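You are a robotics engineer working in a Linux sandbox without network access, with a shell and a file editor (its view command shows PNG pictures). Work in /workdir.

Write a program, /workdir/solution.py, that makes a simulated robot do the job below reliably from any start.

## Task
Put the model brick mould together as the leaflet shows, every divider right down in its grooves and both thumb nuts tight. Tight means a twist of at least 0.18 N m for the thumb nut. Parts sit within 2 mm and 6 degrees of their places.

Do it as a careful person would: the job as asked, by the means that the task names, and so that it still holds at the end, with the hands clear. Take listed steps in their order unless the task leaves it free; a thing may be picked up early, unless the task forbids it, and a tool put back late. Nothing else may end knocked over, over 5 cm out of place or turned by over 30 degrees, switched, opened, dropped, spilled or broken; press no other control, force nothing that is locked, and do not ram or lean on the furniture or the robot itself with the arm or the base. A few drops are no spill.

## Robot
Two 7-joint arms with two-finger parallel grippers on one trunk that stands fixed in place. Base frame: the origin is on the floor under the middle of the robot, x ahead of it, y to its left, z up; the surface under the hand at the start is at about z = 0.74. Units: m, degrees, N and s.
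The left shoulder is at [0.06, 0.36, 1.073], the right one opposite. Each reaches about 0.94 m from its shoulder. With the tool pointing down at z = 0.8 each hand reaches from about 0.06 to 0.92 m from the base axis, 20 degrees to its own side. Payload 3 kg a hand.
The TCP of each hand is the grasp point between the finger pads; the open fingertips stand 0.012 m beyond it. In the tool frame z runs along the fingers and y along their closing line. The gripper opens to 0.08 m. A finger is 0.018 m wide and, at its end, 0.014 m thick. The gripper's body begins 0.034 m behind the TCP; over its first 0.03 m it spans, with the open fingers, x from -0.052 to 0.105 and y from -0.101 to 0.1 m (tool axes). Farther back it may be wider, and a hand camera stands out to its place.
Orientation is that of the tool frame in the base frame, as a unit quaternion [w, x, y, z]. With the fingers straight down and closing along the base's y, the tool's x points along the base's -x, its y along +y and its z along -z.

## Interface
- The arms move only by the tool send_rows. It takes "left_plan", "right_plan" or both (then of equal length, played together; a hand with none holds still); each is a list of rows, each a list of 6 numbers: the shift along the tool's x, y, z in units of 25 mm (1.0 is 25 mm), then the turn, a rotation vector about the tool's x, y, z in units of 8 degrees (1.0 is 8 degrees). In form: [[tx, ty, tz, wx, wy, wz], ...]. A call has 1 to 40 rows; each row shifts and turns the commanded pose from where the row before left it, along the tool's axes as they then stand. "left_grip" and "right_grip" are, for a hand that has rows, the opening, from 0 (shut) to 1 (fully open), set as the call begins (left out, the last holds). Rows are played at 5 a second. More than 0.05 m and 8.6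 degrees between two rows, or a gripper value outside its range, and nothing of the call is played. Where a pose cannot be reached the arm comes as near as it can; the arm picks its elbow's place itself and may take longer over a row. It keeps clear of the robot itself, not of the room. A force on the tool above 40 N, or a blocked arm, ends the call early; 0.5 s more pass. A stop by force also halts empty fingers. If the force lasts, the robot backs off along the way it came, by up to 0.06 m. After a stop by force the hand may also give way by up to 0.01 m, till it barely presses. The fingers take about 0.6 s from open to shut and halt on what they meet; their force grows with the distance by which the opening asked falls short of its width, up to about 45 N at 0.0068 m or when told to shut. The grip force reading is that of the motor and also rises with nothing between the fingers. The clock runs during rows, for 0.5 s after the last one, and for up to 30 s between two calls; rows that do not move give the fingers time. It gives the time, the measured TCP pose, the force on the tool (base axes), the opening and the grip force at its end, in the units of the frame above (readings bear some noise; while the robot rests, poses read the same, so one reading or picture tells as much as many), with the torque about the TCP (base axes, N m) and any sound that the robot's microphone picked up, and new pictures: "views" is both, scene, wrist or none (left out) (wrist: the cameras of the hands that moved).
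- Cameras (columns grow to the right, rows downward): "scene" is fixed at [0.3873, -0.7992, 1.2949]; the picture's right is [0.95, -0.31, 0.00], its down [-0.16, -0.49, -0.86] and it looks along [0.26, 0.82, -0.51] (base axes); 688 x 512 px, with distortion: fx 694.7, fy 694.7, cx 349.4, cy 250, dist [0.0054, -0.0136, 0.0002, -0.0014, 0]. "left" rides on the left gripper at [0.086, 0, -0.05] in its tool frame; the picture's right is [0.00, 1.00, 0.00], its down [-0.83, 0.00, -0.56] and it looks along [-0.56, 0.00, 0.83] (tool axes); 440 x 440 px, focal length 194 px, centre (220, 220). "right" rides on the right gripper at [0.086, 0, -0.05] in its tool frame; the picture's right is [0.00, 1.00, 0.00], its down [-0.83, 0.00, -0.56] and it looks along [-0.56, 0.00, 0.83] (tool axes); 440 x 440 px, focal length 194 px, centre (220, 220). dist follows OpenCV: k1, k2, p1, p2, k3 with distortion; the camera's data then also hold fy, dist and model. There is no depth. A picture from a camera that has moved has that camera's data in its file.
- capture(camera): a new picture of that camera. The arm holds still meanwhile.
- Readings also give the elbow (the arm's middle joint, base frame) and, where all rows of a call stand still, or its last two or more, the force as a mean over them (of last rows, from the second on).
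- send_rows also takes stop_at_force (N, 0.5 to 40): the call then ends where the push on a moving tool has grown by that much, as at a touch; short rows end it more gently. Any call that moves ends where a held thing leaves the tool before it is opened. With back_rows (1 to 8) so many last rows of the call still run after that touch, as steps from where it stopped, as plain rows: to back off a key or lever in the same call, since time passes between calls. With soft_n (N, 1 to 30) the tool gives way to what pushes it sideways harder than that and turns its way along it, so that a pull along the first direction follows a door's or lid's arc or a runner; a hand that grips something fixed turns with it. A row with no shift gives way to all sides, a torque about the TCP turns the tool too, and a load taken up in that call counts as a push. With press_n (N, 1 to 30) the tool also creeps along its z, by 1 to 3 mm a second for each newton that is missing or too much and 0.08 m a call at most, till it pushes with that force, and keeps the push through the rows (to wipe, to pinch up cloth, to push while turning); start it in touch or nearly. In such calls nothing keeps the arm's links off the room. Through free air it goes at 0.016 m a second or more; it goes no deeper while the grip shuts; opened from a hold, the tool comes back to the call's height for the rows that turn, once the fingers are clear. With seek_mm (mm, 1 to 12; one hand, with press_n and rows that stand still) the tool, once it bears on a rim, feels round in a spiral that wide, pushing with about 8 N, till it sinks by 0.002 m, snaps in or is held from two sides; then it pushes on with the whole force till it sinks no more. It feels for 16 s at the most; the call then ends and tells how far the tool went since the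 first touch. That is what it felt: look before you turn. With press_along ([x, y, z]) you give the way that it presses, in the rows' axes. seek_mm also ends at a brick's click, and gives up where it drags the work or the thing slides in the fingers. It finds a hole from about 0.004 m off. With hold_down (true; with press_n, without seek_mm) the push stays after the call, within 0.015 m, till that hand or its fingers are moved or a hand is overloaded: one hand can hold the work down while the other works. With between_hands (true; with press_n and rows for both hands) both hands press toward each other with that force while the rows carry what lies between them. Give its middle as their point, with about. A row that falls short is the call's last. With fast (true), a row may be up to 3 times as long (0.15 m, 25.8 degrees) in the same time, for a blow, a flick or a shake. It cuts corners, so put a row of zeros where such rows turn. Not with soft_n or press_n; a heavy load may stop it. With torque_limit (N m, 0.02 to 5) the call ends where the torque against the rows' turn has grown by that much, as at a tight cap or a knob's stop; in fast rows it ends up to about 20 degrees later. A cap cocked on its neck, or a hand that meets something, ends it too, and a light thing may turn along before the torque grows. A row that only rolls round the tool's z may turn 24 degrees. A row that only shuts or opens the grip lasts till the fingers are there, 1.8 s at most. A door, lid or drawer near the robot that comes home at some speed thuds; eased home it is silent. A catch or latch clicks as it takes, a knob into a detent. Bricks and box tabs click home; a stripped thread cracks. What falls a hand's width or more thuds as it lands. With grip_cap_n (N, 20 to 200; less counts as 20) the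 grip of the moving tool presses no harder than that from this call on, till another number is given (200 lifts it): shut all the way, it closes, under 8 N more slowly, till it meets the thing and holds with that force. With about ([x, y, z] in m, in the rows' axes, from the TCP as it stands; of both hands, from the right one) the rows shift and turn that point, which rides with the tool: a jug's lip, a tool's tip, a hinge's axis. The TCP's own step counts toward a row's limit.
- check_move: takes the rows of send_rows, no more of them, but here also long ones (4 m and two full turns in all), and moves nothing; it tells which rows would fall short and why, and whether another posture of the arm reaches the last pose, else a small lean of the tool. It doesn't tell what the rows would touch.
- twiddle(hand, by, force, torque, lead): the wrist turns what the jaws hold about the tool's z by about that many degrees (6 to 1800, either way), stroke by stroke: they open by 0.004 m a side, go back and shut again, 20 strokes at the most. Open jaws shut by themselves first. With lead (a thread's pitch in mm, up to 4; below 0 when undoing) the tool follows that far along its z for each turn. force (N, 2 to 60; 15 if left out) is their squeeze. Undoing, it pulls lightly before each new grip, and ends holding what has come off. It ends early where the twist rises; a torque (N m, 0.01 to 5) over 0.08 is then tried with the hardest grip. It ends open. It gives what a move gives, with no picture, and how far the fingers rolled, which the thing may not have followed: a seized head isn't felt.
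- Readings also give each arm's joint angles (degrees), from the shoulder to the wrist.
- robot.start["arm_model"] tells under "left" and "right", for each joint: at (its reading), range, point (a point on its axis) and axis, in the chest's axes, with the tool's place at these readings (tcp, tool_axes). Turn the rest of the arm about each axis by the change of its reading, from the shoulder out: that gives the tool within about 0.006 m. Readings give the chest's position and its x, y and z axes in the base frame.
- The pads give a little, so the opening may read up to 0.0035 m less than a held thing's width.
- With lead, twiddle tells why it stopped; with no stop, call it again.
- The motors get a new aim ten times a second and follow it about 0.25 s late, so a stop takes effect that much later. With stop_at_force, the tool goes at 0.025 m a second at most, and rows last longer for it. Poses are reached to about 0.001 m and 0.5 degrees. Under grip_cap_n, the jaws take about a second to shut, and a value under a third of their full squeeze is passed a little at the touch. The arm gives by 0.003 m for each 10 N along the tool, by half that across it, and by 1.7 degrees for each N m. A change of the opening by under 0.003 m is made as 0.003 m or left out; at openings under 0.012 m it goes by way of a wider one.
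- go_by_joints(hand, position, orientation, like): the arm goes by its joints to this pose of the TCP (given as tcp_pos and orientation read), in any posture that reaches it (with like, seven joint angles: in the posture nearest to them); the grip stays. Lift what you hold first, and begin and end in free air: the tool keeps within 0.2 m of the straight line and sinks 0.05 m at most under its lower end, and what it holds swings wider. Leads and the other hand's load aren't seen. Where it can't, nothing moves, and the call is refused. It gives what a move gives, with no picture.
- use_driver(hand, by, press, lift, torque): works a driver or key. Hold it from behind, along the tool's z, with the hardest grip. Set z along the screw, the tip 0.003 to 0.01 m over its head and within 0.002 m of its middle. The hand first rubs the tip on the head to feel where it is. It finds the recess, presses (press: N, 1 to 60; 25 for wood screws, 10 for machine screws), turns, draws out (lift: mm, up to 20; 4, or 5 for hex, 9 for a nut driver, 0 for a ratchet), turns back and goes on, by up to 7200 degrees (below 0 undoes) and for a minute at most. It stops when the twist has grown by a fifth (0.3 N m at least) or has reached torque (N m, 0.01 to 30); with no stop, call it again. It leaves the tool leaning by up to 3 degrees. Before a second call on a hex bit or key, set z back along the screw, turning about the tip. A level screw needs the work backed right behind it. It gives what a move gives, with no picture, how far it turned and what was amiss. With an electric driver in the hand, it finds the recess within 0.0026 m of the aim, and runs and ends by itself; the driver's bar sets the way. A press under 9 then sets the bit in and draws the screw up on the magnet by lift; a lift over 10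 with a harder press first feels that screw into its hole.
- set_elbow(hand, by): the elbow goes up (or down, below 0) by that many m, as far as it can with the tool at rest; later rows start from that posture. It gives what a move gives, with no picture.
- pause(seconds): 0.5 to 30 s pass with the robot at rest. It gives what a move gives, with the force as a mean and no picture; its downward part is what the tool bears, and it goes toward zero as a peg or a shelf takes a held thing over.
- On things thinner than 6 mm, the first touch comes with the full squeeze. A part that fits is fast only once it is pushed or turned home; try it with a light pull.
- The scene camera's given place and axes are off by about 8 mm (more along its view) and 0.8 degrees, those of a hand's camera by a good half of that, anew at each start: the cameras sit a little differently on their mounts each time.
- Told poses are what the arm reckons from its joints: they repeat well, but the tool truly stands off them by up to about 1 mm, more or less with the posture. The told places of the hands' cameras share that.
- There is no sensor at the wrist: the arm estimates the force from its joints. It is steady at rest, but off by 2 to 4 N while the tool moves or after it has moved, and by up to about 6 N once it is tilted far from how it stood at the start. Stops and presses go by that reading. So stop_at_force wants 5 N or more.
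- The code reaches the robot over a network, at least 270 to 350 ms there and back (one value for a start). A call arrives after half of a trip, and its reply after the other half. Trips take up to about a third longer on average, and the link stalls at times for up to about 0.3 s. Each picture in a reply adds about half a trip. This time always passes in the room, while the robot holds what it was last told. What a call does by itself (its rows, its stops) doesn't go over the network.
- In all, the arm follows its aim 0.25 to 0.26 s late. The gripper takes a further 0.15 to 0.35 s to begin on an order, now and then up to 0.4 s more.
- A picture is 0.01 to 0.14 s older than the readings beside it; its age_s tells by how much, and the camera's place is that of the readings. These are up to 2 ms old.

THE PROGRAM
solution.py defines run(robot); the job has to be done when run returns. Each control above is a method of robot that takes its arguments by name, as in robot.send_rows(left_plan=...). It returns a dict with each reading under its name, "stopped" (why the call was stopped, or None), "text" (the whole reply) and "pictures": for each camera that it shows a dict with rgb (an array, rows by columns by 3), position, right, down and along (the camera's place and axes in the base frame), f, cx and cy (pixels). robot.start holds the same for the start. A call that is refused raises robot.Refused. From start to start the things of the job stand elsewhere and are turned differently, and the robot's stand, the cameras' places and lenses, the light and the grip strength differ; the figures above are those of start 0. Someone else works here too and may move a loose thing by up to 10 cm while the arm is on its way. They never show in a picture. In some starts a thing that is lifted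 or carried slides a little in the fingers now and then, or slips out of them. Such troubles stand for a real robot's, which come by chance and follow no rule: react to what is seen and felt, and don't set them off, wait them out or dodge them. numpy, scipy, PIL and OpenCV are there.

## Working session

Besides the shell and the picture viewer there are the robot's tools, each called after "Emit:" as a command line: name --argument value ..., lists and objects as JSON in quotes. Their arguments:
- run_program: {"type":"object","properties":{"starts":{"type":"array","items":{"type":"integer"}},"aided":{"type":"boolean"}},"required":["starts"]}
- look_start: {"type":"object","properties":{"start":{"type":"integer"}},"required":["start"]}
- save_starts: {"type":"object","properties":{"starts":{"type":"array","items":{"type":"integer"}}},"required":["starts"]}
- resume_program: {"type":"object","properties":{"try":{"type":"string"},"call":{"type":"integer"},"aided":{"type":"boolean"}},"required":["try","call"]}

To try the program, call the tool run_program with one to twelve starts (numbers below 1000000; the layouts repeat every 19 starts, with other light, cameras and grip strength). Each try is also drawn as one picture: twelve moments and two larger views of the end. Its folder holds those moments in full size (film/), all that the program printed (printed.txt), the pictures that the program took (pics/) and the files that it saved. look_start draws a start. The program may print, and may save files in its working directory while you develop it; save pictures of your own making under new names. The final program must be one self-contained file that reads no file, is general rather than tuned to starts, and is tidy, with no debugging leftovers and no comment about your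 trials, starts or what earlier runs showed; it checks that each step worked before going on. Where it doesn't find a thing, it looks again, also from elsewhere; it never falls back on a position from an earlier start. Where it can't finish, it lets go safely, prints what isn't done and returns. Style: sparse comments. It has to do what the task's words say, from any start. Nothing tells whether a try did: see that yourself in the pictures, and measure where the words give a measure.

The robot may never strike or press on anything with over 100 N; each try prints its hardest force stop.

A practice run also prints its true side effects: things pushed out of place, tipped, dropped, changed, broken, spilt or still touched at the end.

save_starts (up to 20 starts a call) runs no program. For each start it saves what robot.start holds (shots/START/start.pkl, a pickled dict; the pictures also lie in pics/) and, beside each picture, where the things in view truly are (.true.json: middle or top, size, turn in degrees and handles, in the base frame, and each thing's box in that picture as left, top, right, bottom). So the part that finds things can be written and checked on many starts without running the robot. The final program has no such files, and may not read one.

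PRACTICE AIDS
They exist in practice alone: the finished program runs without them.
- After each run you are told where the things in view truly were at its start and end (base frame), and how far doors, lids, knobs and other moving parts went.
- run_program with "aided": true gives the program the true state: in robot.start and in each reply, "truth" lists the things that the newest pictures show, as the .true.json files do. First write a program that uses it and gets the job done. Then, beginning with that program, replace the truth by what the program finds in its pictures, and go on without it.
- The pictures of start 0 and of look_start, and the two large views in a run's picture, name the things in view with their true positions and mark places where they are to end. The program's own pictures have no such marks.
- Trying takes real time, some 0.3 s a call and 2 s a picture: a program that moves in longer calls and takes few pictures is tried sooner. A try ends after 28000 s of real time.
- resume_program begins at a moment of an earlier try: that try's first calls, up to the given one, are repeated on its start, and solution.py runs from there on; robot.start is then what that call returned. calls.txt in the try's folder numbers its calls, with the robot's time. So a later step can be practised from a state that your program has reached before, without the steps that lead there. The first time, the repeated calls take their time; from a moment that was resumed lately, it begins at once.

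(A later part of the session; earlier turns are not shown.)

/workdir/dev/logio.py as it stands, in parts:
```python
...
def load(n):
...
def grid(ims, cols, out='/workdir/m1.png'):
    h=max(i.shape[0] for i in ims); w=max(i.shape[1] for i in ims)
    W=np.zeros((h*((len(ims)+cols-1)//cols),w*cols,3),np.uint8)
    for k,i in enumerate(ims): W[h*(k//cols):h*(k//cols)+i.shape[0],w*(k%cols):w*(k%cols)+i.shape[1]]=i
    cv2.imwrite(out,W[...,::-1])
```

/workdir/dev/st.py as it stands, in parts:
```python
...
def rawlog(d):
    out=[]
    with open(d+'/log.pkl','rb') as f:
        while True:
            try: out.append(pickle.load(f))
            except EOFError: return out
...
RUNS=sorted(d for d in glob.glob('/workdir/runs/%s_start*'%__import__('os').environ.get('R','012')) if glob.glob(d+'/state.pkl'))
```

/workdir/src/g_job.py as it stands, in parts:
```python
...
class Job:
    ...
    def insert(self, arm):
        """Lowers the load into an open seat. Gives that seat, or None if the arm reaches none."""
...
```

```bash
cd /workdir; cat dev/calls.py; cat dev/st.py; cat dev/logio.py; cat runs/012_start22/dbg.txt | cut -c1-200 | head -70
```

```text
from logio import *
import sys,re
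L=load(sys.argv[1]); a,b=int(sys.argv[2]),int(sys.argv[3])
for i,(n,k,r) in enumerate(L):
    if not a<=i<=b: continue
    h=k.get('hand') or k.get('camera') or ('left' if 'left_plan' in k else 'right')
    extra=[l for l in r['text'].split('\n') if not re.match(r'(time|left_|right_|chest|picture|.*\.png)',l)]
    print(i,n,h[0],{x:y for x,y in k.items() if 'plan' not in x and x not in('camera','hand')},len(k.get(h+'_plan',[])) or '',*([r['time'],np.array(r[h+'_tcp_pos'])*1000,r[h+'_ft_force'],'gap %.1f'%(r[h+'_finger_gap']*1000)] if 'time' in r and h+'_tcp_pos' in r else []),r['stopped'] or '',' '.join(extra)[:int(sys.argv[4]) if len(sys.argv)>4 else 250])
import sys; sys.path.insert(0,'/workdir/dev')
from viz import *
m=lib(); np.set_printoptions(precision=1,suppress=True,linewidth=200)
SH={s.name:s for s in m.PARTS}
def rawlog(d):
    out=[]
    with open(d+'/log.pkl','rb') as f:
        while True:
            try: out.append(pickle.load(f))
            except EOFError: return out
def view_at(L,tag,arm,gap=None):
    r=L[tag][2]; (h,p),=r['pictures'].items()
    if gap is None: gap=next(L[i][2][h+'_finger_gap'] for i in range(tag,-1,-1) if h+'_finger_gap' in L[i][2])*1000
    q=next(L[i][2] for i in range(tag,-1,-1) if h+'_tcp_pos' in L[i][2]); w,*xyz=q[h+'_orientation']
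    arm.pose=m.frame(m.Rotation.from_quat([*xyz,w]).as_matrix(),np.array(q[h+'_tcp_pos'])*1000-[0,0,arm.bias]); arm.gap=gap
    if not hasattr(arm,'skew'): arm.skew=np.zeros(6)
    v=m.View(arm,{**p,'rgb':cv2.imdecode(p['rgb'],1)}); v.tag=tag; v.truth=r.get('truth'); return v
def states(d,L=None):
    L=L or rawlog(d); out=[]
    with open(d+'/state.pkl','rb') as f:
        while True:
            try: s=types.SimpleNamespace(**pickle.load(f))
            except EOFError: return out
            s.L=L; s.dir=d; s.start=int(d.split('start')[1]); out.append(s)
def revive(s):
    arm=types.SimpleNamespace(name=s.arm,mount=s.mount,bias=s.bias,skew=getattr(s,'skew',np.zeros(6)),table_colour=s.colour,grasp=m.Grasp(*s.grasp) if s.grasp else None,load=m.Thing(SH[s.shape],s.load) if s.load is not None else None)
    V=[]
    for tag,gap,ld in s.views:
        V.append(view_at(s.L,tag,arm,gap)); V[-1].load=[(SH[n],T) for n,T in ld]
    job=m.Job.__new__(m.Job); job.plate=s.plate; job.built=[(SH[n],T) for n,T in s.built]; job.loose=[m.Thing(SH[n],T) for n,T in s.loose]; job.fixed=[]
    return job,arm,V
m.dump=lambda *a,**k:None
RUNS=sorted(d for d in glob.glob('/workdir/runs/%s_start*'%__import__('os').environ.get('R','012')) if glob.glob(d+'/state.pkl'))
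import pickle, cv2, glob, numpy as np
np.set_printoptions(precision=2, suppress=True, linewidth=200)
def rundir(n):
    return n if isinstance(n,str) and '/' in n else glob.glob('/workdir/runs/%03d_*' % int(n))[0]
def load(n):
    out = []
    with open(rundir(n) + '/log.pkl', 'rb') as f:
        while True:
            try: e = pickle.load(f)
            except EOFError: break
            for p in e[2]['pictures'].values(): p['rgb'] = cv2.imdecode(p['rgb'], 1)
            out.append(e)
    return out
def grid(ims, cols, out='/workdir/m1.png'):
    h=max(i.shape[0] for i in ims); w=max(i.shape[1] for i in ims)
    W=np.zeros((h*((len(ims)+cols-1)//cols),w*cols,3),np.uint8)
    for k,i in enumerate(ims): W[h*(k//cols):h*(k//cols)+i.shape[0],w*(k%cols):w*(k%cols)+i.shape[1]]=i
    cv2.imwrite(out,W[...,::-1])
setup right 0.8361521 [660.2  73.8 740.8] -110.48 [-4.4 -2.7  4.1 -0.2 -0.3  0.2] [0.5 0.4 0.4 0.4]
board 0.83226347 [ 714.8 -237.2  739.9] 178.90 0.96
setup left 0.81323844 [659.1  74.1 740.1] -110.37 [ 0.9  1.2 -2.5 -0.  -0.5 -0.4] [0.4 0.5 0.3 0.4]
board 0.80432487 [693.2 357.7 740.2] -178.77 1.02
leaflet [876.  64. 740.] 0.00
found divider [647.1 417.2 769.5] 0 hull 0.87 q 0.57
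found divider [581.9 415.6 769.7] 0 hull 0.79 q 0.57
found divider [713.6 358.4 769.6] 0 hull 0.79 q 0.57
found divider [649.8 296.5 769.4] 0 hull 0.70 q 0.51
found divider [584.5 295.3 769.6] 0 hull 0.67 q 0.50
found bar [691.  194.  748.7] 93 hull 0.45 q 0.17
found spine [788.9 359.7 764.8] 0 hull 0.69 q 0.64
found rail [ 820.6 -239.3  761.9] 0 hull 0.83 q 0.93
found rail [ 755.3 -238.1  762.1] 0 hull 0.80 q 0.92
found nut [ 603.6 -270.6  761.5] 0 hull 0.89 q 0.86
found nut [ 662.7 -321.6  761.5] 0 hull 0.86 q 0.82
found bar [ 641.4 -145.6  752.5] 0 hull 0.80 q 0.93
found bar [ 640.3 -205.7  752.5] 0 hull 0.81 q 0.93
== spine left direct 72.70
pick spine left 36 True q 0.83 [ 1.1  0.5 -0.3 -0.   0.  -0.1] hand [788.9 359.7 776.3 -88.7   0.2   0. ] open 20 [ 0.  0. 26.]
  near q 0.90 0.81 [ 1.3 -0.3  0.8  0.1  0.   0.1] [ 0.  -0.2 -0.1  0.1  0.   0.1]
  shut left 1.6 3.60 rival 0.87
  load 44 [ 0.1  0.1  0.1  0.1 -1.2 -0.1] q 0.47
  plate [-0.7 -0.5 -0.6 -0.   0.1  0.1] q 0.60 | plate err [ 0.4 -1.1 -0.6] rel err [0.  0.  0.8] true [-24.4  -0.5  83. ]
  load 46 [ 0.4  0.1 -1.6  0.2 -0.2  0. ] q 0.40
  plate [ 0.   0.2  0.4  0.1  0.  -0. ] q 0.47 | plate err [ 0.4 -0.9 -0.2] rel err [-1.3  0.   2.2] true [ 0.9  0.4 34. ]
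  load 49 [ 0.3  0.1 -1.6 -0.  -0.3  0.1] q 0.30
  load 49 [ 0.5  0.1 -4.5 -0.2 -2.1  0.1] q 0.36
  plate [ 0.  -0.1 -0.  -0.1 -0.1 -0.1] q 0.30 | plate err [ 0.5 -1.  -0.2] rel err [-1.   0.1  2.3] true [ 0.9  0.3 25. ]
  depth [-0.1  0.5  1.6] F [-1.5, 3.2, 8.6]
  stop left 142.80 [1.5 0.5 3.5] [0.8, 1.0, 9.6] 3.60 None
  load 51 [ 0.2 -0.  -0.1 -0.  -1.  -0. ] q 0.31
  load 51 [ 1.   0.1 -3.9  0.2 -1.8 -0.1] q 0.37
  plate [ 0.7 -0.2  0.   0.   0.   0. ] q 0.29 | plate err [ 1.2 -1.1 -0.2] rel err [-1.7 -0.2  0.7] true [ 0.9  0.3 25. ]
  depth [-0.8  0.2  0. ] F [0.8, 1.0, 9.6]
judge spine 54 [ 0.  -0.6  0.4 -0.9  0.1 -0.3] apart 1.3 q [0.27, 0.1, 0.0] | plate err [ 1.  -0.9 -0.6] rel err [-0.9 -1.   1.1] true [ 0.9  0.3 25. ]
judge spine 58 [-0.3 -0.1 -0.3  0.1  0.  -0.1] apart 0.6 q [0.38, 0.01, -0.02] | plate err [ 1.  -0.9 -0.6] rel err [-1.3 -0.4  0.4] true [ 0.9  0.3 25. ]
== rail right direct 39.80
pick rail right 61 True q 0.83 [ 0.7 -0.   1.1  0.   0.  -0.1] hand [ 755.3 -238.1  776.1   88.9    0.     0. ] open 28 [ 0.   0.  28.5]
  near q 0.81 0.83 [-0.2  0.2  0.4  0.  -0.   0. ] [0.3 0.1 0.3 0.  0.  0. ]
  shut left 2.0 11.70 rival 0.92
  load 69 [-0.2  0.1 -0.2 -0.1  0.2 -0.1] q 0.88
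  plate [ 0.4  1.5  0.5  0.1 -0.  -0.1] q 0.47 | plate err [ 1.4  0.6 -0.1] rel err [ 0.5 -0.6  0.6] true [ 23.4 -25.4  83. ]
  load 71 [-0.2  0.  -0.6 -0.   0.  -0. ] q 0.81
  plate [-0.1  0.1 -0.1 -0.   0.   0. ] q 0.42 | plate err [ 1.2  0.7 -0.2] rel err [1.4 0.4 1. ] true [ -1.3 -25.   34. ]
  stop right 191.20 [-0.1  0.4  4.2] [-1.2, 1.1, 0.6] 11.70 stopped in row 6 (right hand): the force on the tool changed by as much as was asked; the 
  load 74 [-0.1 -0.1 -1.1 -0.  -0.1 -0. ] q 0.80
  plate [ 0.8 -0.3  0.3 -0.   0.1  0. ] q 0.36 | plate err [2.1 0.5 0. ] rel err [0.2 0.2 1.2] true [ -0.5 -24.7  28. ]
  depth [-0.3  0.5  3.5] F [-1.2, 1.1, 0.6]
  stop right 200.90 [0.5 0.8 0.1] [-2.9, -4.6, 8.6] 11.70 None
  load 76 [ 0.1 -0.1 -1.2 -0.1 -0.5  0.1] q 0.80
  plate [-0.3  0.3  0.   0.  -0.  -0.1] q 0.37 | plate err [1.8 0.7 0.1] rel err [ 1.  -0.4  1.6] true [ -1.7 -24.1  28. ]
  depth [-0.7  0.5  3.9] F [-2.9, -4.6, 8.6]
  stop right 210.60 [ 0.1  0.7 -2.5] [-0.9, -0.7, 7.7] 11.70 None
  load 78 [ 0.1 -0.2 -1.5 -0.2  0.6  0. ] q 0.77
  plate [-0.9  0.2 -0.1 -0.  -0.  -0. ] q 0.37 | plate err [ 2.2  0.3 -0.1] rel err [ 0.4 -0.   2.4] true [ -0.4 -24.7  25. ]
  depth [-0.   0.3  1.7] F [-0.9, -0.7, 7.7]
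judge rail 81 [-0.4 -0.   0.2 -0.5  0.  -0.1] apart 0.6 q [0.59] | plate err [ 1.2  0.4 -0.1] rel err [-0.  -0.3  1. ] true [ -0.4 -24.7  25. ]
judge spine 85 [  0.9   2.9  -0.3 -13.4  -0.2  -0. ] apart 6.4 q [0.03, 0.3, -0.08] | plate err [ 1.2  0.4 -0.1] rel err [ 0.6  0.7 -0.6] true [ 0.2  2.2 26. ]
nudge right [ 0.8  6.2 39.6] [699.5  40.  819.2  69.5 -35.   -0. ]
judge spine 91 [ 0.6 -0.3  1.5 -0.7 -0.3 -0.1] apart 2.2 q [0.46, 0.07, -0.01] | plate err [ 1.2  0.4 -0.1] rel err [0.3 0.7 2.2] true [ 0.3 -1.  25. ]
== rail right direct 237.80
pick rail right 93 True q 0.89 [-1.  -0.2  0.8 -0.   0.  -0. ] hand [ 820.6 -239.3  775.9  -91.1    0.    -0. ] open 28 [ 0.   0.  28.5]
  near q 0.92 0.89 [0.1 0.2 0.5 0.  0.  0. ] [-0.1  0.1  0.3  0.   0.  -0. ]
  shut left 1.3 11.70 rival 0.96
  load 101 [-0.1 -0.  -0.6 -0.2 -0.   0.1] q 0.88
  plate [-0.1 -0.6 -0.3  0.1  0.  -0. ] q 0.59 | plate err [ 1.1 -0.2 -0.4] rel err [0.7 0.5 1.3] true [24.7 25.4 84. ]
  load 103 [-0.3 -0.1 -0.7 -0.1 -0.   0.1] q 0.67
  plate [-0.1  0.2  0.5  0.1 -0.   0. ] q 0.43 | plate err [1.  0.  0.1] rel err [0.5 0.6 1.5] true [-0.5 24.4 32.9]
  load 106 [-0.2 -0.  -0.7 -0.1 -0.   0.1] q 0.67
```

```bash
cd /workdir; export OMP_NUM_THREADS=1 OPENBLAS_NUM_THREADS=1; sed -n 104,116p runs/012_start24/dbg.txt | cut -c1-330; sed -n 90,113p runs/012_start31/dbg.txt | cut -c1-330; cat > /tmp/a.py <<'E'
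import sys; sys.path.insert(0,'/workdir/dev')
from st import *
for d in RUNS:
    L=rawlog(d)
    for i,(n,k,r) in enumerate(L):
        if r.get('stopped') and 'limit' in r['stopped']:
            print(d,i,n,{x:y for x,y in k.items() if 'plan' not in x}); 
            for j in (i-1,i,i+1):
                q=L[j][2]; print('   ',q['time'],q['left_tcp_pos'],q['left_ft_force'],q['left_finger_gap'],q['left_grip_force'],q['stopped'], q.get('sound'))
            print(r['text'][:900])
E
python3 /tmp/a.py
```

```text
  plate [-0.3  0.4  0.3  0.1 -0.   0. ] q 0.34 | plate err [-0.7  0.7  0.5] rel err [ 1.2  0.3 -0.6] true [-0.9 -0.2 36. ]
  depth [ 0.3  0.1 -0.1] F [-0.2, -0.5, 4.7]
judge divider 174 [ 0.5  0.2  0.3  0.1 -0.3  0.2] apart 0.8 q [0.47] | plate err [0.  0.2 0.2] rel err [0.8 0.7 0.8] true [-1.  -0.2 35. ]
== divider left direct 409.80
pick divider left 178 True q 0.49 [-0.2  0.7  0.5  0.2  0.  -0.2] hand [667.  320.2 787.7   1.7   0.    0. ] open 36 [ 0.  0. 38.]
  near q 0.56 0.56 [ 0.1 -0.3  0.2 -0.1  0.   0.1] [ 0.   0.1  0.5 -0.1  0.  -0. ]
  stop left 424.20 [-1.3  0.3 -0.5] [0.7, 1.1, -0.6] 19.20 stopped in row 1 (left hand): the force on the tool passed its limit at 40 N (the readings
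  shut left 1.3 19.20 rival 0.25
  load 186 [-0.1 -0.1  0.7  0.1 -0.8  0.1] q 0.38
  plate [-0.1  0.  -0.1  0.  -0.1 -0. ] q 0.52 | plate err [-0.   0.2  0.1] rel err [-0.4  0.8  1.2] true [-61.7  -0.5  88.1]
  load 188 [-0.1 -0.1  0.8  0.2 -0.5 -0. ] q 0.39
  plate [ 0.1 -0.1  0.1 -0.  -0.1  0.1] q 0.48 | plate err [0.1 0.2 0.2] rel err [-0.5  0.3  1.3] true [-37.3  -0.4  62.1]
  load 191 [ 0.   0.1  0.6 -0.1 -0.4  0.1] q 0.02
  depth [-1.1  0.5  1.3] F [-5.5, -4.3, 9.2]
judge rail 121 [ 0.2 -0.5 -0.  -0.3 -0.   0.1] apart 0.9 q [0.55] | plate err [ 1.4 -1.   0.1] rel err [-0.3  0.5  0.7] true [ 0.1 25.  25. ]
judge spine 125 [ 0.3 -0.2 -0.5  0.6 -0.   0. ] apart 0.7 q [0.43, 0.04, 0.08] | plate err [ 1.4 -1.   0.1] rel err [-0.7 -0.2  0.2] true [ 1.  0. 25.]
== divider left direct 184.80
pick divider left 128 True q 0.42 [-0.6 -0.7  0.4 -0.2  0.  -0.5] hand [665.6 292.9 787.9   1.8   0.    0. ] open 36 [ 0.  0. 38.]
  near q 0.41 0.44 [ 0.2  0.3  0.2  0.2 -0.   0.5] [ 0.1 -0.   0.6  0.3 -0.   0.5]
  stop left 336.30 [ 1.8 -0.4 -0. ] [0.1, 1.6, 0.0] 19.60 stopped in row 1 (left hand): the force on the tool passed its limit at 40 N (the readings
  shut left 1.9 19.60 rival 0.13
  load 136 [ 0.   0.1  0.7 -0.1 -0.6 -0. ] q -0.26
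  load 136 [-2.3  0.4 -4.  -0.9 -6.6 -1. ] q -0.05
  plate [-1.1  1.5  0.5  0.1 -0.   0.3] q 0.51 | plate err [0.2 0.5 0.6] rel err [259.6   7.8  61.7] true [-207.8  -10.7   27. ]
  load 138 [-0.  -0.1  0.2  0.  -0.4  0.2] q -0.26
  load 138 [ -2.9  -0.3  -3.4  -0.5 -11.2  -0.7] q -0.10
  plate [-2.  -0.1  0.2  0.  -0.  -0. ] q 0.46 | plate err [-1.8  0.4  0.8] rel err [285.9  11.2  37.1] true [-207.7  -10.9   27.1]
  load 141 [ 0.   0.   1.   0.1 -0.3 -0.1] q -0.28
  load 141 [ 0.5  0.1  2.1  2.6  9.2 -0.4] q -0.19
  plate [ 0.   0.3  0.2 -0.   0.  -0.1] q 0.34 | plate err [-1.8  0.7  1. ] rel err [283.9  11.7   7.9] true [-207.7  -11.2   27.1]
  depth [ 0.2  0.6 -0.5] F [0.8, 1.6, 5.8]
judge divider 144 [-0.1  0.8  0.8  0.3 -1.2  0. ] apart 1.6 q [-0.25] | plate err [-0.   0.4 -0.1] rel err [282.9  10.1   8.7] true [-207.7  -10.2   27.6]
mould [669.8  84.5 742.4] -91.77 0.7190409 0.29
judge divider 151 [-0.2 -0.4  1.3  2.7 -0.6  0.2] apart 2.1 q [-0.26] | plate err [ 0.3  0.3 -0. ] rel err [284.2   9.6   9.5] true [-207.8   -9.8   27.4]
mould [670.2  84.4 742.3] 88.37 0.7202324 0.28
!! the divider is not in its seat
judge spine 159 [-0.1  0.1  0.6  0.1  0.1  0.1] apart 0.8 q [0.34, -0.03, 0.09] | plate err [-0.5 -1.2  0.3] rel err [0.8 0.2 1.3] true [-1. -0. 25.]
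/workdir/runs/012_start24 183 send_rows {'left_grip': 0.0}
    422.7 [0.6651, 0.3202, 0.7864] [-0.1, 0.0, 1.0] 0.0358 0.0 None None
    424.2 [0.665, 0.3204, 0.7865] [0.7, 1.1, -0.6] 0.0192 41.1 stopped in row 1 (left hand): the force on the tool passed its limit at 40 N (the readings are from after the stop); the commanded pose is now the measured one None
    425.8 [0.6647, 0.3209, 0.8049] [0.3, 0.1, -1.1] 0.0192 41.0 None None
time: 424.2
left_tcp_pos: [0.665, 0.3204, 0.7865]
left_orientation: [0.0, -0.016, 1.0, 0.001]
left_ft_force: [0.7, 1.1, -0.6]
left_mean force: [-0.45, 0.14, 1.2]
left_torque: [0.11, 0.04, 0.05]
left_finger_gap: 0.0192
left_grip_force: 41.1
left_joint angles: [-33.5, 44.6, 37.7, 111.0, -42.8, 39.4, 32.7]
left_elbow: [0.312, 0.466, 1.2521]
right_tcp_pos: [0.4276, -0.48, 0.9974]
right_orientation: [0.001, 0.001, 1.0, -0.001]
right_ft_force: [-0.7, 0.5, 0.4]
right_mean force: [-0.74, 0.68, 0.34]
right_torque: [-0.08, 0.02, 0.0]
right_finger_gap: 0.0797
right_grip_force: 0.1
right_joint angles: [-62.1, -30.6, 44.6, 152.7, 26.5, 53.1, -38.3]
right_elbow: [0.0588, -0.2349, 1.3751]
left joints allow a turn about the tool's z of: [250.0, -150.0]
chest position: [0.0, -0.0, 1.0728]
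chest axes: [[1.0, 0.0, 0.0], [0.0, 1.0, 0.0], [0.0, 0.0, 1.0]]
stops so far: 1, the hardest at 40 N
stopped in row 1
/workdir/runs/012_start31 133 send_rows {'left_grip': 0.0}
    335.0 [0.6666, 0.2928, 0.7874] [-0.2, 1.7, 3.7] 0.036 0.1 None None
    336.3 [0.6667, 0.293, 0.7876] [0.1, 1.6, 0.0] 0.0196 22.8 stopped in row 1 (left hand): the force on the tool passed its limit at 40 N (the readings are from after the stop); the commanded pose is now the measured one None
    337.9 [0.6667, 0.2928, 0.8056] [-1.2, 1.8, 1.0] 0.02 0.0 None None
time: 336.3
left_tcp_pos: [0.6667, 0.293, 0.7876]
left_orientation: [0.001, -0.013, 1.0, -0.001]
left_ft_force: [0.1, 1.6, 0.0]
left_mean force: [-1.0, 2.24, 6.26]
left_torque: [-0.24, 0.06, 0.14]
left_finger_gap: 0.0196
left_grip_force: 22.8
left_joint angles: [-33.4, 46.5, 40.7, 109.9, -45.7, 41.1, 36.4]
left_elbow: [0.317, 0.4651, 1.2449]
right_tcp_pos: [0.4305, -0.4792, 0.9967]
right_orientation: [0.004, -0.003, 1.0, 0.0]
right_ft_force: [-1.9, 0.3, 0.0]
right_mean force: [-2.07, -0.53, -0.12]
right_torque: [-0.05, -0.12, 0.13]
right_finger_gap: 0.08
right_grip_force: 0.0
right_joint angles: [-17.9, -22.1, 0.1, 153.8, 0.2, 47.8, -18.3]
right_elbow: [0.0201, -0.347, 1.397]
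left joints allow a turn about the tool's z of: [250.0, -140.0]
chest position: [-0.0, 0.0002, 1.073]
chest axes: [[1.0, 0.0, 0.0], [0.0, 1.0, 0.0], [0.0, 0.0, 1.0]]
stops so far: 1, the hardest at 40 N
stopped in r
```

```bash
cd /workdir; grep -h "twiddle" runs/012_start{22,24,31,35}/dbg.txt | cut -c1-200; sed -n 305,360p runs/012_start31/dbg.txt | cut -c1-220 | grep -v "load\|plate  *\["
```

```text
  twiddle 707.20 1060.00 None [626.8 -16.5 814.6]
  twiddle 772.80 900.00 None [627.  -15.4 811.8]
  twiddle 811.40 220.00 the twist at the wrist rose to the torque asked for [626.7 -15.9 811.4]
  twiddle 961.40 1040.00 None [695.1 166.5 817.5]
  twiddle 1026.70 900.00 None [694.3 166.6 814. ]
  twiddle 1065.10 262.00 the twist at the wrist rose to the torque asked for [694.4 166.4 812.6]
  twiddle 697.40 1050.00 None [687.8  67.5 816.4]
  twiddle 760.90 900.00 None [687.7  67.6 813.2]
  twiddle 797.50 234.00 the twist at the wrist rose to the torque asked for [687.4  67.7 811.8]
  twiddle 906.80 1090.00 None [ 656.4 -124.3  817.2]
  twiddle 970.00 900.00 None [ 655.7 -123.4  814.3]
  twiddle 1005.00 184.00 the twist at the wrist rose to the torque asked for [ 655.7 -123.5  813.2]
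  twiddle 1008.00 378.00 None [665.2 -12.7 817.9]
  twiddle 1073.30 541.00 None [665.6 -13.  816.2]
  twiddle 1138.00 540.00 None [665.1 -12.6 814.5]
  twiddle 1205.80 659.00 None [665.5 -12.8 811.6]
  twiddle 1268.10 521.00 None [665.5 -13.3 810.6]
  twiddle 1321.60 175.00 the twist at the wrist rose to the torque asked for [663.9 -14.2 811.8]
  twiddle 1465.30 1080.00 None [672.4 181.4 823.4]
  twiddle 1526.90 890.00 None [670.8 181.  826.4]
  twiddle 1568.00 180.00 it turns too hard, or the strokes slip, at about 0.26 N m [670.4 180.8 825.6]
  twiddle 1625.30 235.00 the twist at the wrist rose to the torque asked for [672.  180.9 815.1]
  twiddle 686.80 1060.00 None [700.   14.1 816.2]
  twiddle 746.60 900.00 None [700.1  13.3 813.5]
  twiddle 780.90 209.00 the twist at the wrist rose to the torque asked for [700.2  13.9 812.5]
  twiddle 922.20 1020.00 None [649.7 200.6 816.7]
  twiddle 982.50 890.00 None [648.8 200.9 814.3]
  twiddle 1026.60 272.00 the twist at the wrist rose to the torque asked for [648.7 200.7 812.7]
  near q 0.48 0.60 [-0.1  1.6 -0.5 -0.  -0.  -0. ] [ 0.   0.2  0.2  0.   0.  -0. ]
  shut left 1.6 25.60 rival -0.19
  stop right 944.10 [1.3 1.2 8.9] [-1.2, 0.8, 0.7] 25.60 stopped in row 8 (right hand): the force on the tool changed by as much as was asked; the 
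  depth [-0.3 -0.1  8. ] F [-1.2, 0.8, 0.7]
  twiddle 1008.00 378.00 None [665.2 -12.7 817.9]
  twiddle 1073.30 541.00 None [665.6 -13.  816.2]
  twiddle 1138.00 540.00 None [665.1 -12.6 814.5]
  twiddle 1205.80 659.00 None [665.5 -12.8 811.6]
  twiddle 1268.10 521.00 None [665.5 -13.3 810.6]
judge nut 407 [ 0.3  0.1 -0.8  2.4 -1.5 -0. ] apart 1.2 q [0.5] | plate err [-0.7 -0.   0.5] rel err [-0.6  0.4 -0.1] true [-97.1  -0.3  58. ]
!! the nut is not right down
== nut right direct 1276.90
  stop right 1281.50 [  0.8 -15.9  -4.7] [-2.7, 0.6, 0.0] 41.80 None
pick nut right 411 False q 0.52 [-0.9  0.7  2.4 -2.5 -2.4  0. ] hand [664.  -14.6 812.4  87.4   2.4  -1.5] open 41.40 [ 0.  -0.  25.5]
  near q 0.35 0.37 [ 0.  -0.7 -1.4 -1.6  6.5  0. ] [-0.2 -0.6 -1.3 -0.8  1.4  0. ]
  shut left 1.8 25.60 rival 0.10
  twiddle 1321.60 175.00 the twist at the wrist rose to the torque asked for [663.9 -14.2 811.8]
judge nut 422 [-0.3 -0.3  0.4  0.1  1.9  0. ] apart 0.9 q [0.37] | plate err [ 0.3 -0.5  0.1] rel err [-1.4  0.6  0.9] true [-97.   -0.9  58.2]
== nut right stage 1330.10
pick nut right 426 True q 0.77 [-1.6  0.1 -0.3  0.  -0.  -0. ] hand [ 661.9 -291.7  773.6   65.1   -0.    -0. ] open 41.40 [ 0.  -0.  25.5]
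  near q 0.51 0.59 [ 0.4 -1.1  0.2  0.  -0.   0. ] [ 0.4 -0.9  0.3 -0.  -0.   0. ]
  shut left 1.9 25.60 rival -0.06
  stop right 1359.80 [0.6 0.4 5.8] [-1.1, -0.8, 0.5] 25.60 stopped in row 13 (right hand): the force on the tool changed by as much as was asked; the
down nut [470.  30. 740.] 0.00 [469.6  30.1 764.5   0.   -0.2  -2.1] left 5.9
== nut left direct 917.50
pick nut left 441 True q 0.57 [ 1.   0.4  0.1  0.   0.  -0. ] hand [470.   30.  765.5 -90.    0.    0. ] open 41.40 [ 0.   0.  25.5]
  near q 0.59 0.54 [-1.1 -0.  -0.2  0.  -0.   0. ] [-0.3  0.2  0.3 -0.  -0.  -0. ]
  shut left 1.2 25.60 rival 0.08
  stop left 1397.10 [ 0.9 -0.9  8.8] [-0.4, 3.1, 1.4] 25.60 stopped in row 8 (left hand): the force on the tool changed by as much as was asked; the c
  depth [-0.7  0.2  6.9] F [-0.4, 3.1, 1.4]
  twiddle 1465.30 1080.00 None [672.4 181.4 823.4]
  twiddle 1526.90 890.00 None [670.8 181.  826.4]
  twiddle 1568.00 180.00 it turns too hard, or the strokes slip, at about 0.26 N m [670.4 180.8 825.6]
judge nut 462 [-0.8  0.3 -1.1 -1.3 -1.1  0. ] apart 1.7 q [0.32] | plate err [ 0.1  0.9 -0.5] rel err [ 0.2 -0.2 -0.5] true [97.   0.5 58.1]
!! the nut is not right down
== nut left direct 1576.20
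pick nut left 466 False q 0.64 [ 1.7 -0.5  4.  -3.5  4.  -0. ] hand [669.1 181.1 811.  -62.1   1.6   0.3] open 41.40 [ 0.  -0.  25.5]
  near q 0.41 0.40 [-0.3  1.2 -2.7  7.3 -4.6 -0. ] [-0.4  0.8 -3.   2.3  0.4 -0. ]
  shut left 1.5 25.60 rival -0.25
  twiddle 1625.30 235.00 the twist at the wrist rose to the torque asked for [672.  180.9 815.1]
```

```bash
cd /workdir; sed -n 112,126p runs/012_start23/dbg.txt | cut -c1-220; cat dev/viz.py; ls runs/012_start23 runs/012_start23/film
```

```text
  depth [0.4 0.5 0. ] F [-3.8, 0.8, 8.5]
judge divider 174 [ 0.7 -0.2  0.2  0.3 -0.   0.3] apart 0.8 q [0.51] | plate err [-1.2 -0.7  0.3] rel err [ 0.1 -0.3  0.7] true [ 0.1  1.  35. ]
== divider left direct 424.00
pick divider left 178 True q 0.52 [ 0.  -0.3  0.3 -0.5 -0.  -0.4] hand [641.6 397.7 788.   -1.8   0.   -0.1] open 36 [ 0.  0. 38.]
  near q 0.64 0.61 [-0.1  0.1  0.3  0.3 -0.   0.2] [-0.1 -0.   0.4  0.2 -0.   0.1]
  shut left 1.6 19.60 rival 0.27
  stop left 444.20 [-7.4 52.5 -0.2] [-1.4, -0.4, 1.7] 0.00 stopped in row 13 (left hand): the held thing left the tool; the commanded pose is now the
!! the divider slipped out of the fingers
search divider [670.9 181.7 850.3]
found divider [676.4 207.6 749.3] 105 hull 0.84 q 0.71
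!! the divider is out of reach
search divider [676.4 207.6 749.3]
found divider [676.4 207.3 749.5] 105 hull 0.83 q 0.73
!! the divider is out of reach
search divider [676.4 207.3 749.5]
import sys; sys.path[:0]=['/workdir/dev','/workdir/src']
from logio import *
import types
def lib(files=None):
    import os; files=files or sorted(f[:-3] for f in os.listdir('/workdir/src') if f.endswith('.py'))
    src=''.join(open(f'/workdir/src/{f}.py').read() for f in files)+open('/workdir/dev/dbg.py').read().replace("open('dbg.txt','a')","open('/dev/stdout','a')")
    m=types.ModuleType('lib'); exec(compile(src,'lib','exec'),m.__dict__); return m
def draw(view,items,scale=2,crop=None,fingers=True):
    im=cv2.resize(view.rgb,None,fx=scale,fy=scale,interpolation=cv2.INTER_CUBIC)
    for k,(s,T) in enumerate(items):
        _,uv,n,rim,_=view.outline(s,T,[x for j,x in enumerate(items) if j!=k])[:5]
        for (u,v),r in zip((uv+0.5)*scale-0.5,rim):
            cv2.circle(im,(int(u*8+.5),int(v*8+.5)),6,(255,0,0) if r else (0,255,0),-1,cv2.LINE_AA,3)
    if crop is not None: im=im[crop[1]*scale:crop[3]*scale,crop[0]*scale:crop[2]*scale]
    return im
def views_of(m,L):
    arms={h:types.SimpleNamespace(mount=m.MOUNT.copy(),name=h,bias=0.0) for h in('left','right')}
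    V=[]
    for n,k,r in L:
        if 'left_finger_gap' in r: last=r
        for h,p in r['pictures'].items():
            if h in arms: V.append(m.View(arms[h],p,last[h+'_finger_gap']*1000))
    return arms,V
runs/012_start23:
calls.txt
dbg.txt
film
film.png
log.pkl
pics
printed.txt
solution.py
state.pkl

runs/012_start23/film:
00_0s.png
01_27s.png
02_52s.png
03_110s.png
04_133s.png
05_173s.png
06_211s.png
07_269s.png
08_323s.png
09_404s.png
10_495s.png
11_620s.png
```

```bash
cd /workdir; export OMP_NUM_THREADS=1 OPENBLAS_NUM_THREADS=1; cat > /tmp/a.py <<'E'
import sys; sys.path.insert(0,'/workdir/dev')
from st import *
L=load('/workdir/runs/012_start23')
ims=[]
for i,(n,k,r) in enumerate(L):
    if i>185 and r['pictures']:
        for p in r['pictures'].values(): ims.append(cv2.resize(p['rgb'][60:340,80:360],(440,440),interpolation=cv2.INTER_CUBIC))
grid(ims[:3],3)
print(L[-1][2].get('truth') and [(t['name'],t.get('centre'),t.get('size'),t.get('turn')) for t in L[-3][2]['truth']])
for n,k,r in L:
    if r.get('truth'):
        T=r['truth']
print(T[0])
E
python3 /tmp/a.py
```

```text
[('mould plate', [0.679, 0.065, 0.768], [0.24, 0.1, 0.055], None), ('slotted spine', [0.679, 0.065, 0.767], [0.169, 0.004, 0.029], None), ('mould divider', [0.578, 0.399, 0.769], [0.045, 0.004, 0.039], None), ('mould divider', [0.679, 0.028, 0.777], [0.045, 0.004, 0.039], None), ('mould divider', [0.677, 0.206, 0.749], [0.045, 0.004, 0.039], None), ('mould divider', [0.679, -0.011, 0.777], [0.045, 0.004, 0.039], None), ('mould divider', [0.68, 0.065, 0.777], [0.045, 0.004, 0.039], None), ('side rail', [0.654, 0.065, 0.767], [0.226, 0.012, 0.029], None), ('clamp bar', [0.628, -0.125, 0.752], [0.018, 0.074, 0.009], None), ('side rail', [0.704, 0.065, 0.767], [0.226, 0.012, 0.029], None),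 ('clamp bar', [0.632, -0.185, 0.752], [0.018, 0.074, 0.009], None), ('thumb nut', [0.601, -0.252, 0.761], [0.026, 0.026, 0.027], None), ('thumb nut', [0.664, -0.298, 0.761], [0.026, 0.026, 0.027], None), ('divider parts board', [0.685, 0.335, 0.75], [0.25, 0.29, 0.02], None), ('mould leaflet', [0.975, 0.065, 0.873], [0.42, 0.193, 0.265], None), ('clamp parts board', [0.709, -0.21, 0.744], [0.25, 0.29, 0.008], None)]
{'name': 'mould plate', 'centre': [0.679, 0.065, 0.768], 'size': [0.24, 0.1, 0.055], 'yaw': -90.0, 'tilt': 0, 'foot_top_z': [0.74, 0.795]}
```

View /workdir/m1.png

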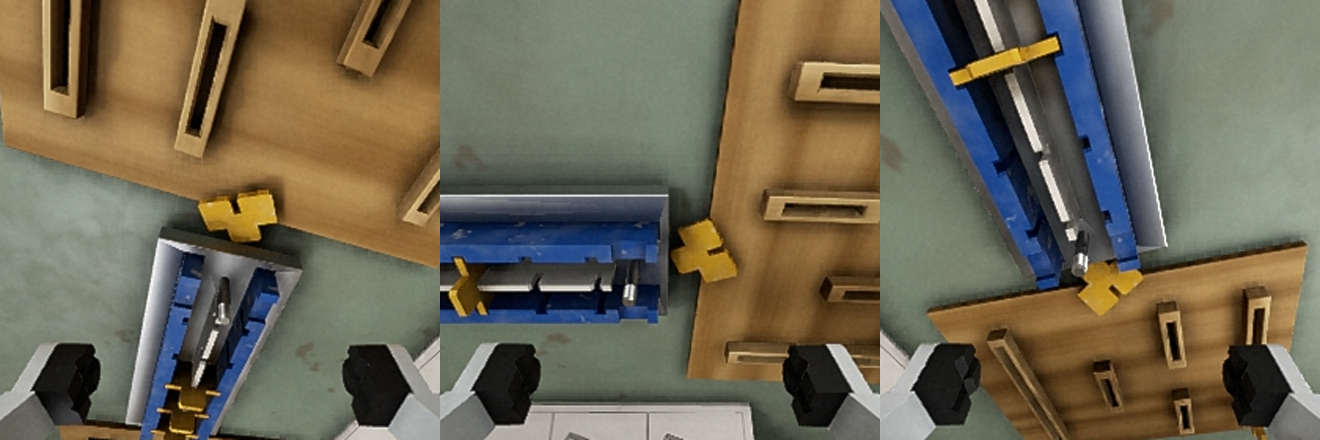

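```bash
cd /workdir; export OMP_NUM_THREADS=1 OPENBLAS_NUM_THREADS=1; cat > /tmp/a.py <<'E'
import sys; sys.path.insert(0,'/workdir/dev')
from st import *
for d in sorted(glob.glob('/workdir/runs/0*')):
    try: L=rawlog(d)
    except Exception as e: continue
    for i,(n,k,r) in enumerate(L):
        if r.get('stopped') and 'left the tool' in r['stopped']:
            h='left' if 'left_plan' in k else 'right'
            p=next(L[j][2] for j in range(i-1,-1,-1) if h+'_tcp_pos' in L[j][2])
            print(d[14:],i,h,r['stopped'][:18],len(k[h+'_plan']),'gap',p[h+'_finger_gap'],np.array(p[h+'_tcp_pos'])*1000,'->',np.array(r[h+'_tcp_pos'])*1000,r['time'],r.get('sound'))
E
python3 /tmp/a.py; cat runs/012_start23/printed.txt | tail -20
```

```text
007_start7 78 right stopped in row 3 ( 3 gap 0.0117 [ 820.6 -337.   796.8] -> [ 819.9 -337.2  864. ] 141.3 None
008_start14 42 left stopped in row 4 ( 5 gap 0.0037 [785.7 355.7 795.5] -> [785.4 355.4 853.4] 75.0 None
008_start15 141 right stopped in row 5 ( 5 gap 0.0116 [ 817.8 -225.2  796.8] -> [ 817.9 -225.9  864. ] 271.3 None
008_start15 170 right stopped in row 6 ( 6 gap 0.0732 [ 640.2 -131.7  863.8] -> [633.3  15.1 864.4] 323.8 None
008_start16 141 right stopped in row 3 ( 5 gap 0.0118 [ 816.4 -169.2  796.2] -> [ 816.6 -168.6  844.3] 265.1 None
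010_start26 256 left stopped in row 10  15 gap 0.0191 [655.6   7.4 851.4] -> [501.4  25.  852.4] 575.1 None
011_start27 366 right stopped in row 3 ( 12 gap 0.0256 [ 650.3 -253.7  789.2] -> [ 649.4 -254.5  833.8] 803.5 None
012_start21 183 left stopped in row 11  16 gap 0.0194 [632.9 351.6 803.7] -> [642.4 148.3 846.6] 423.0 None
012_start23 185 left stopped in row 13  17 gap 0.0196 [641.5 396.6 803.8] -> [670.9 181.7 847.6] 444.2 None
the divider slipped out of the fingers
the divider is out of reach
the divider is out of reach
the divider is out of reach
the divider is out of reach
the divider is out of reach
the divider is out of reach
the divider is out of reach
Giving up: the divider could not be fitted
Not done: divider, divider, bar, bar, nut, nut
```

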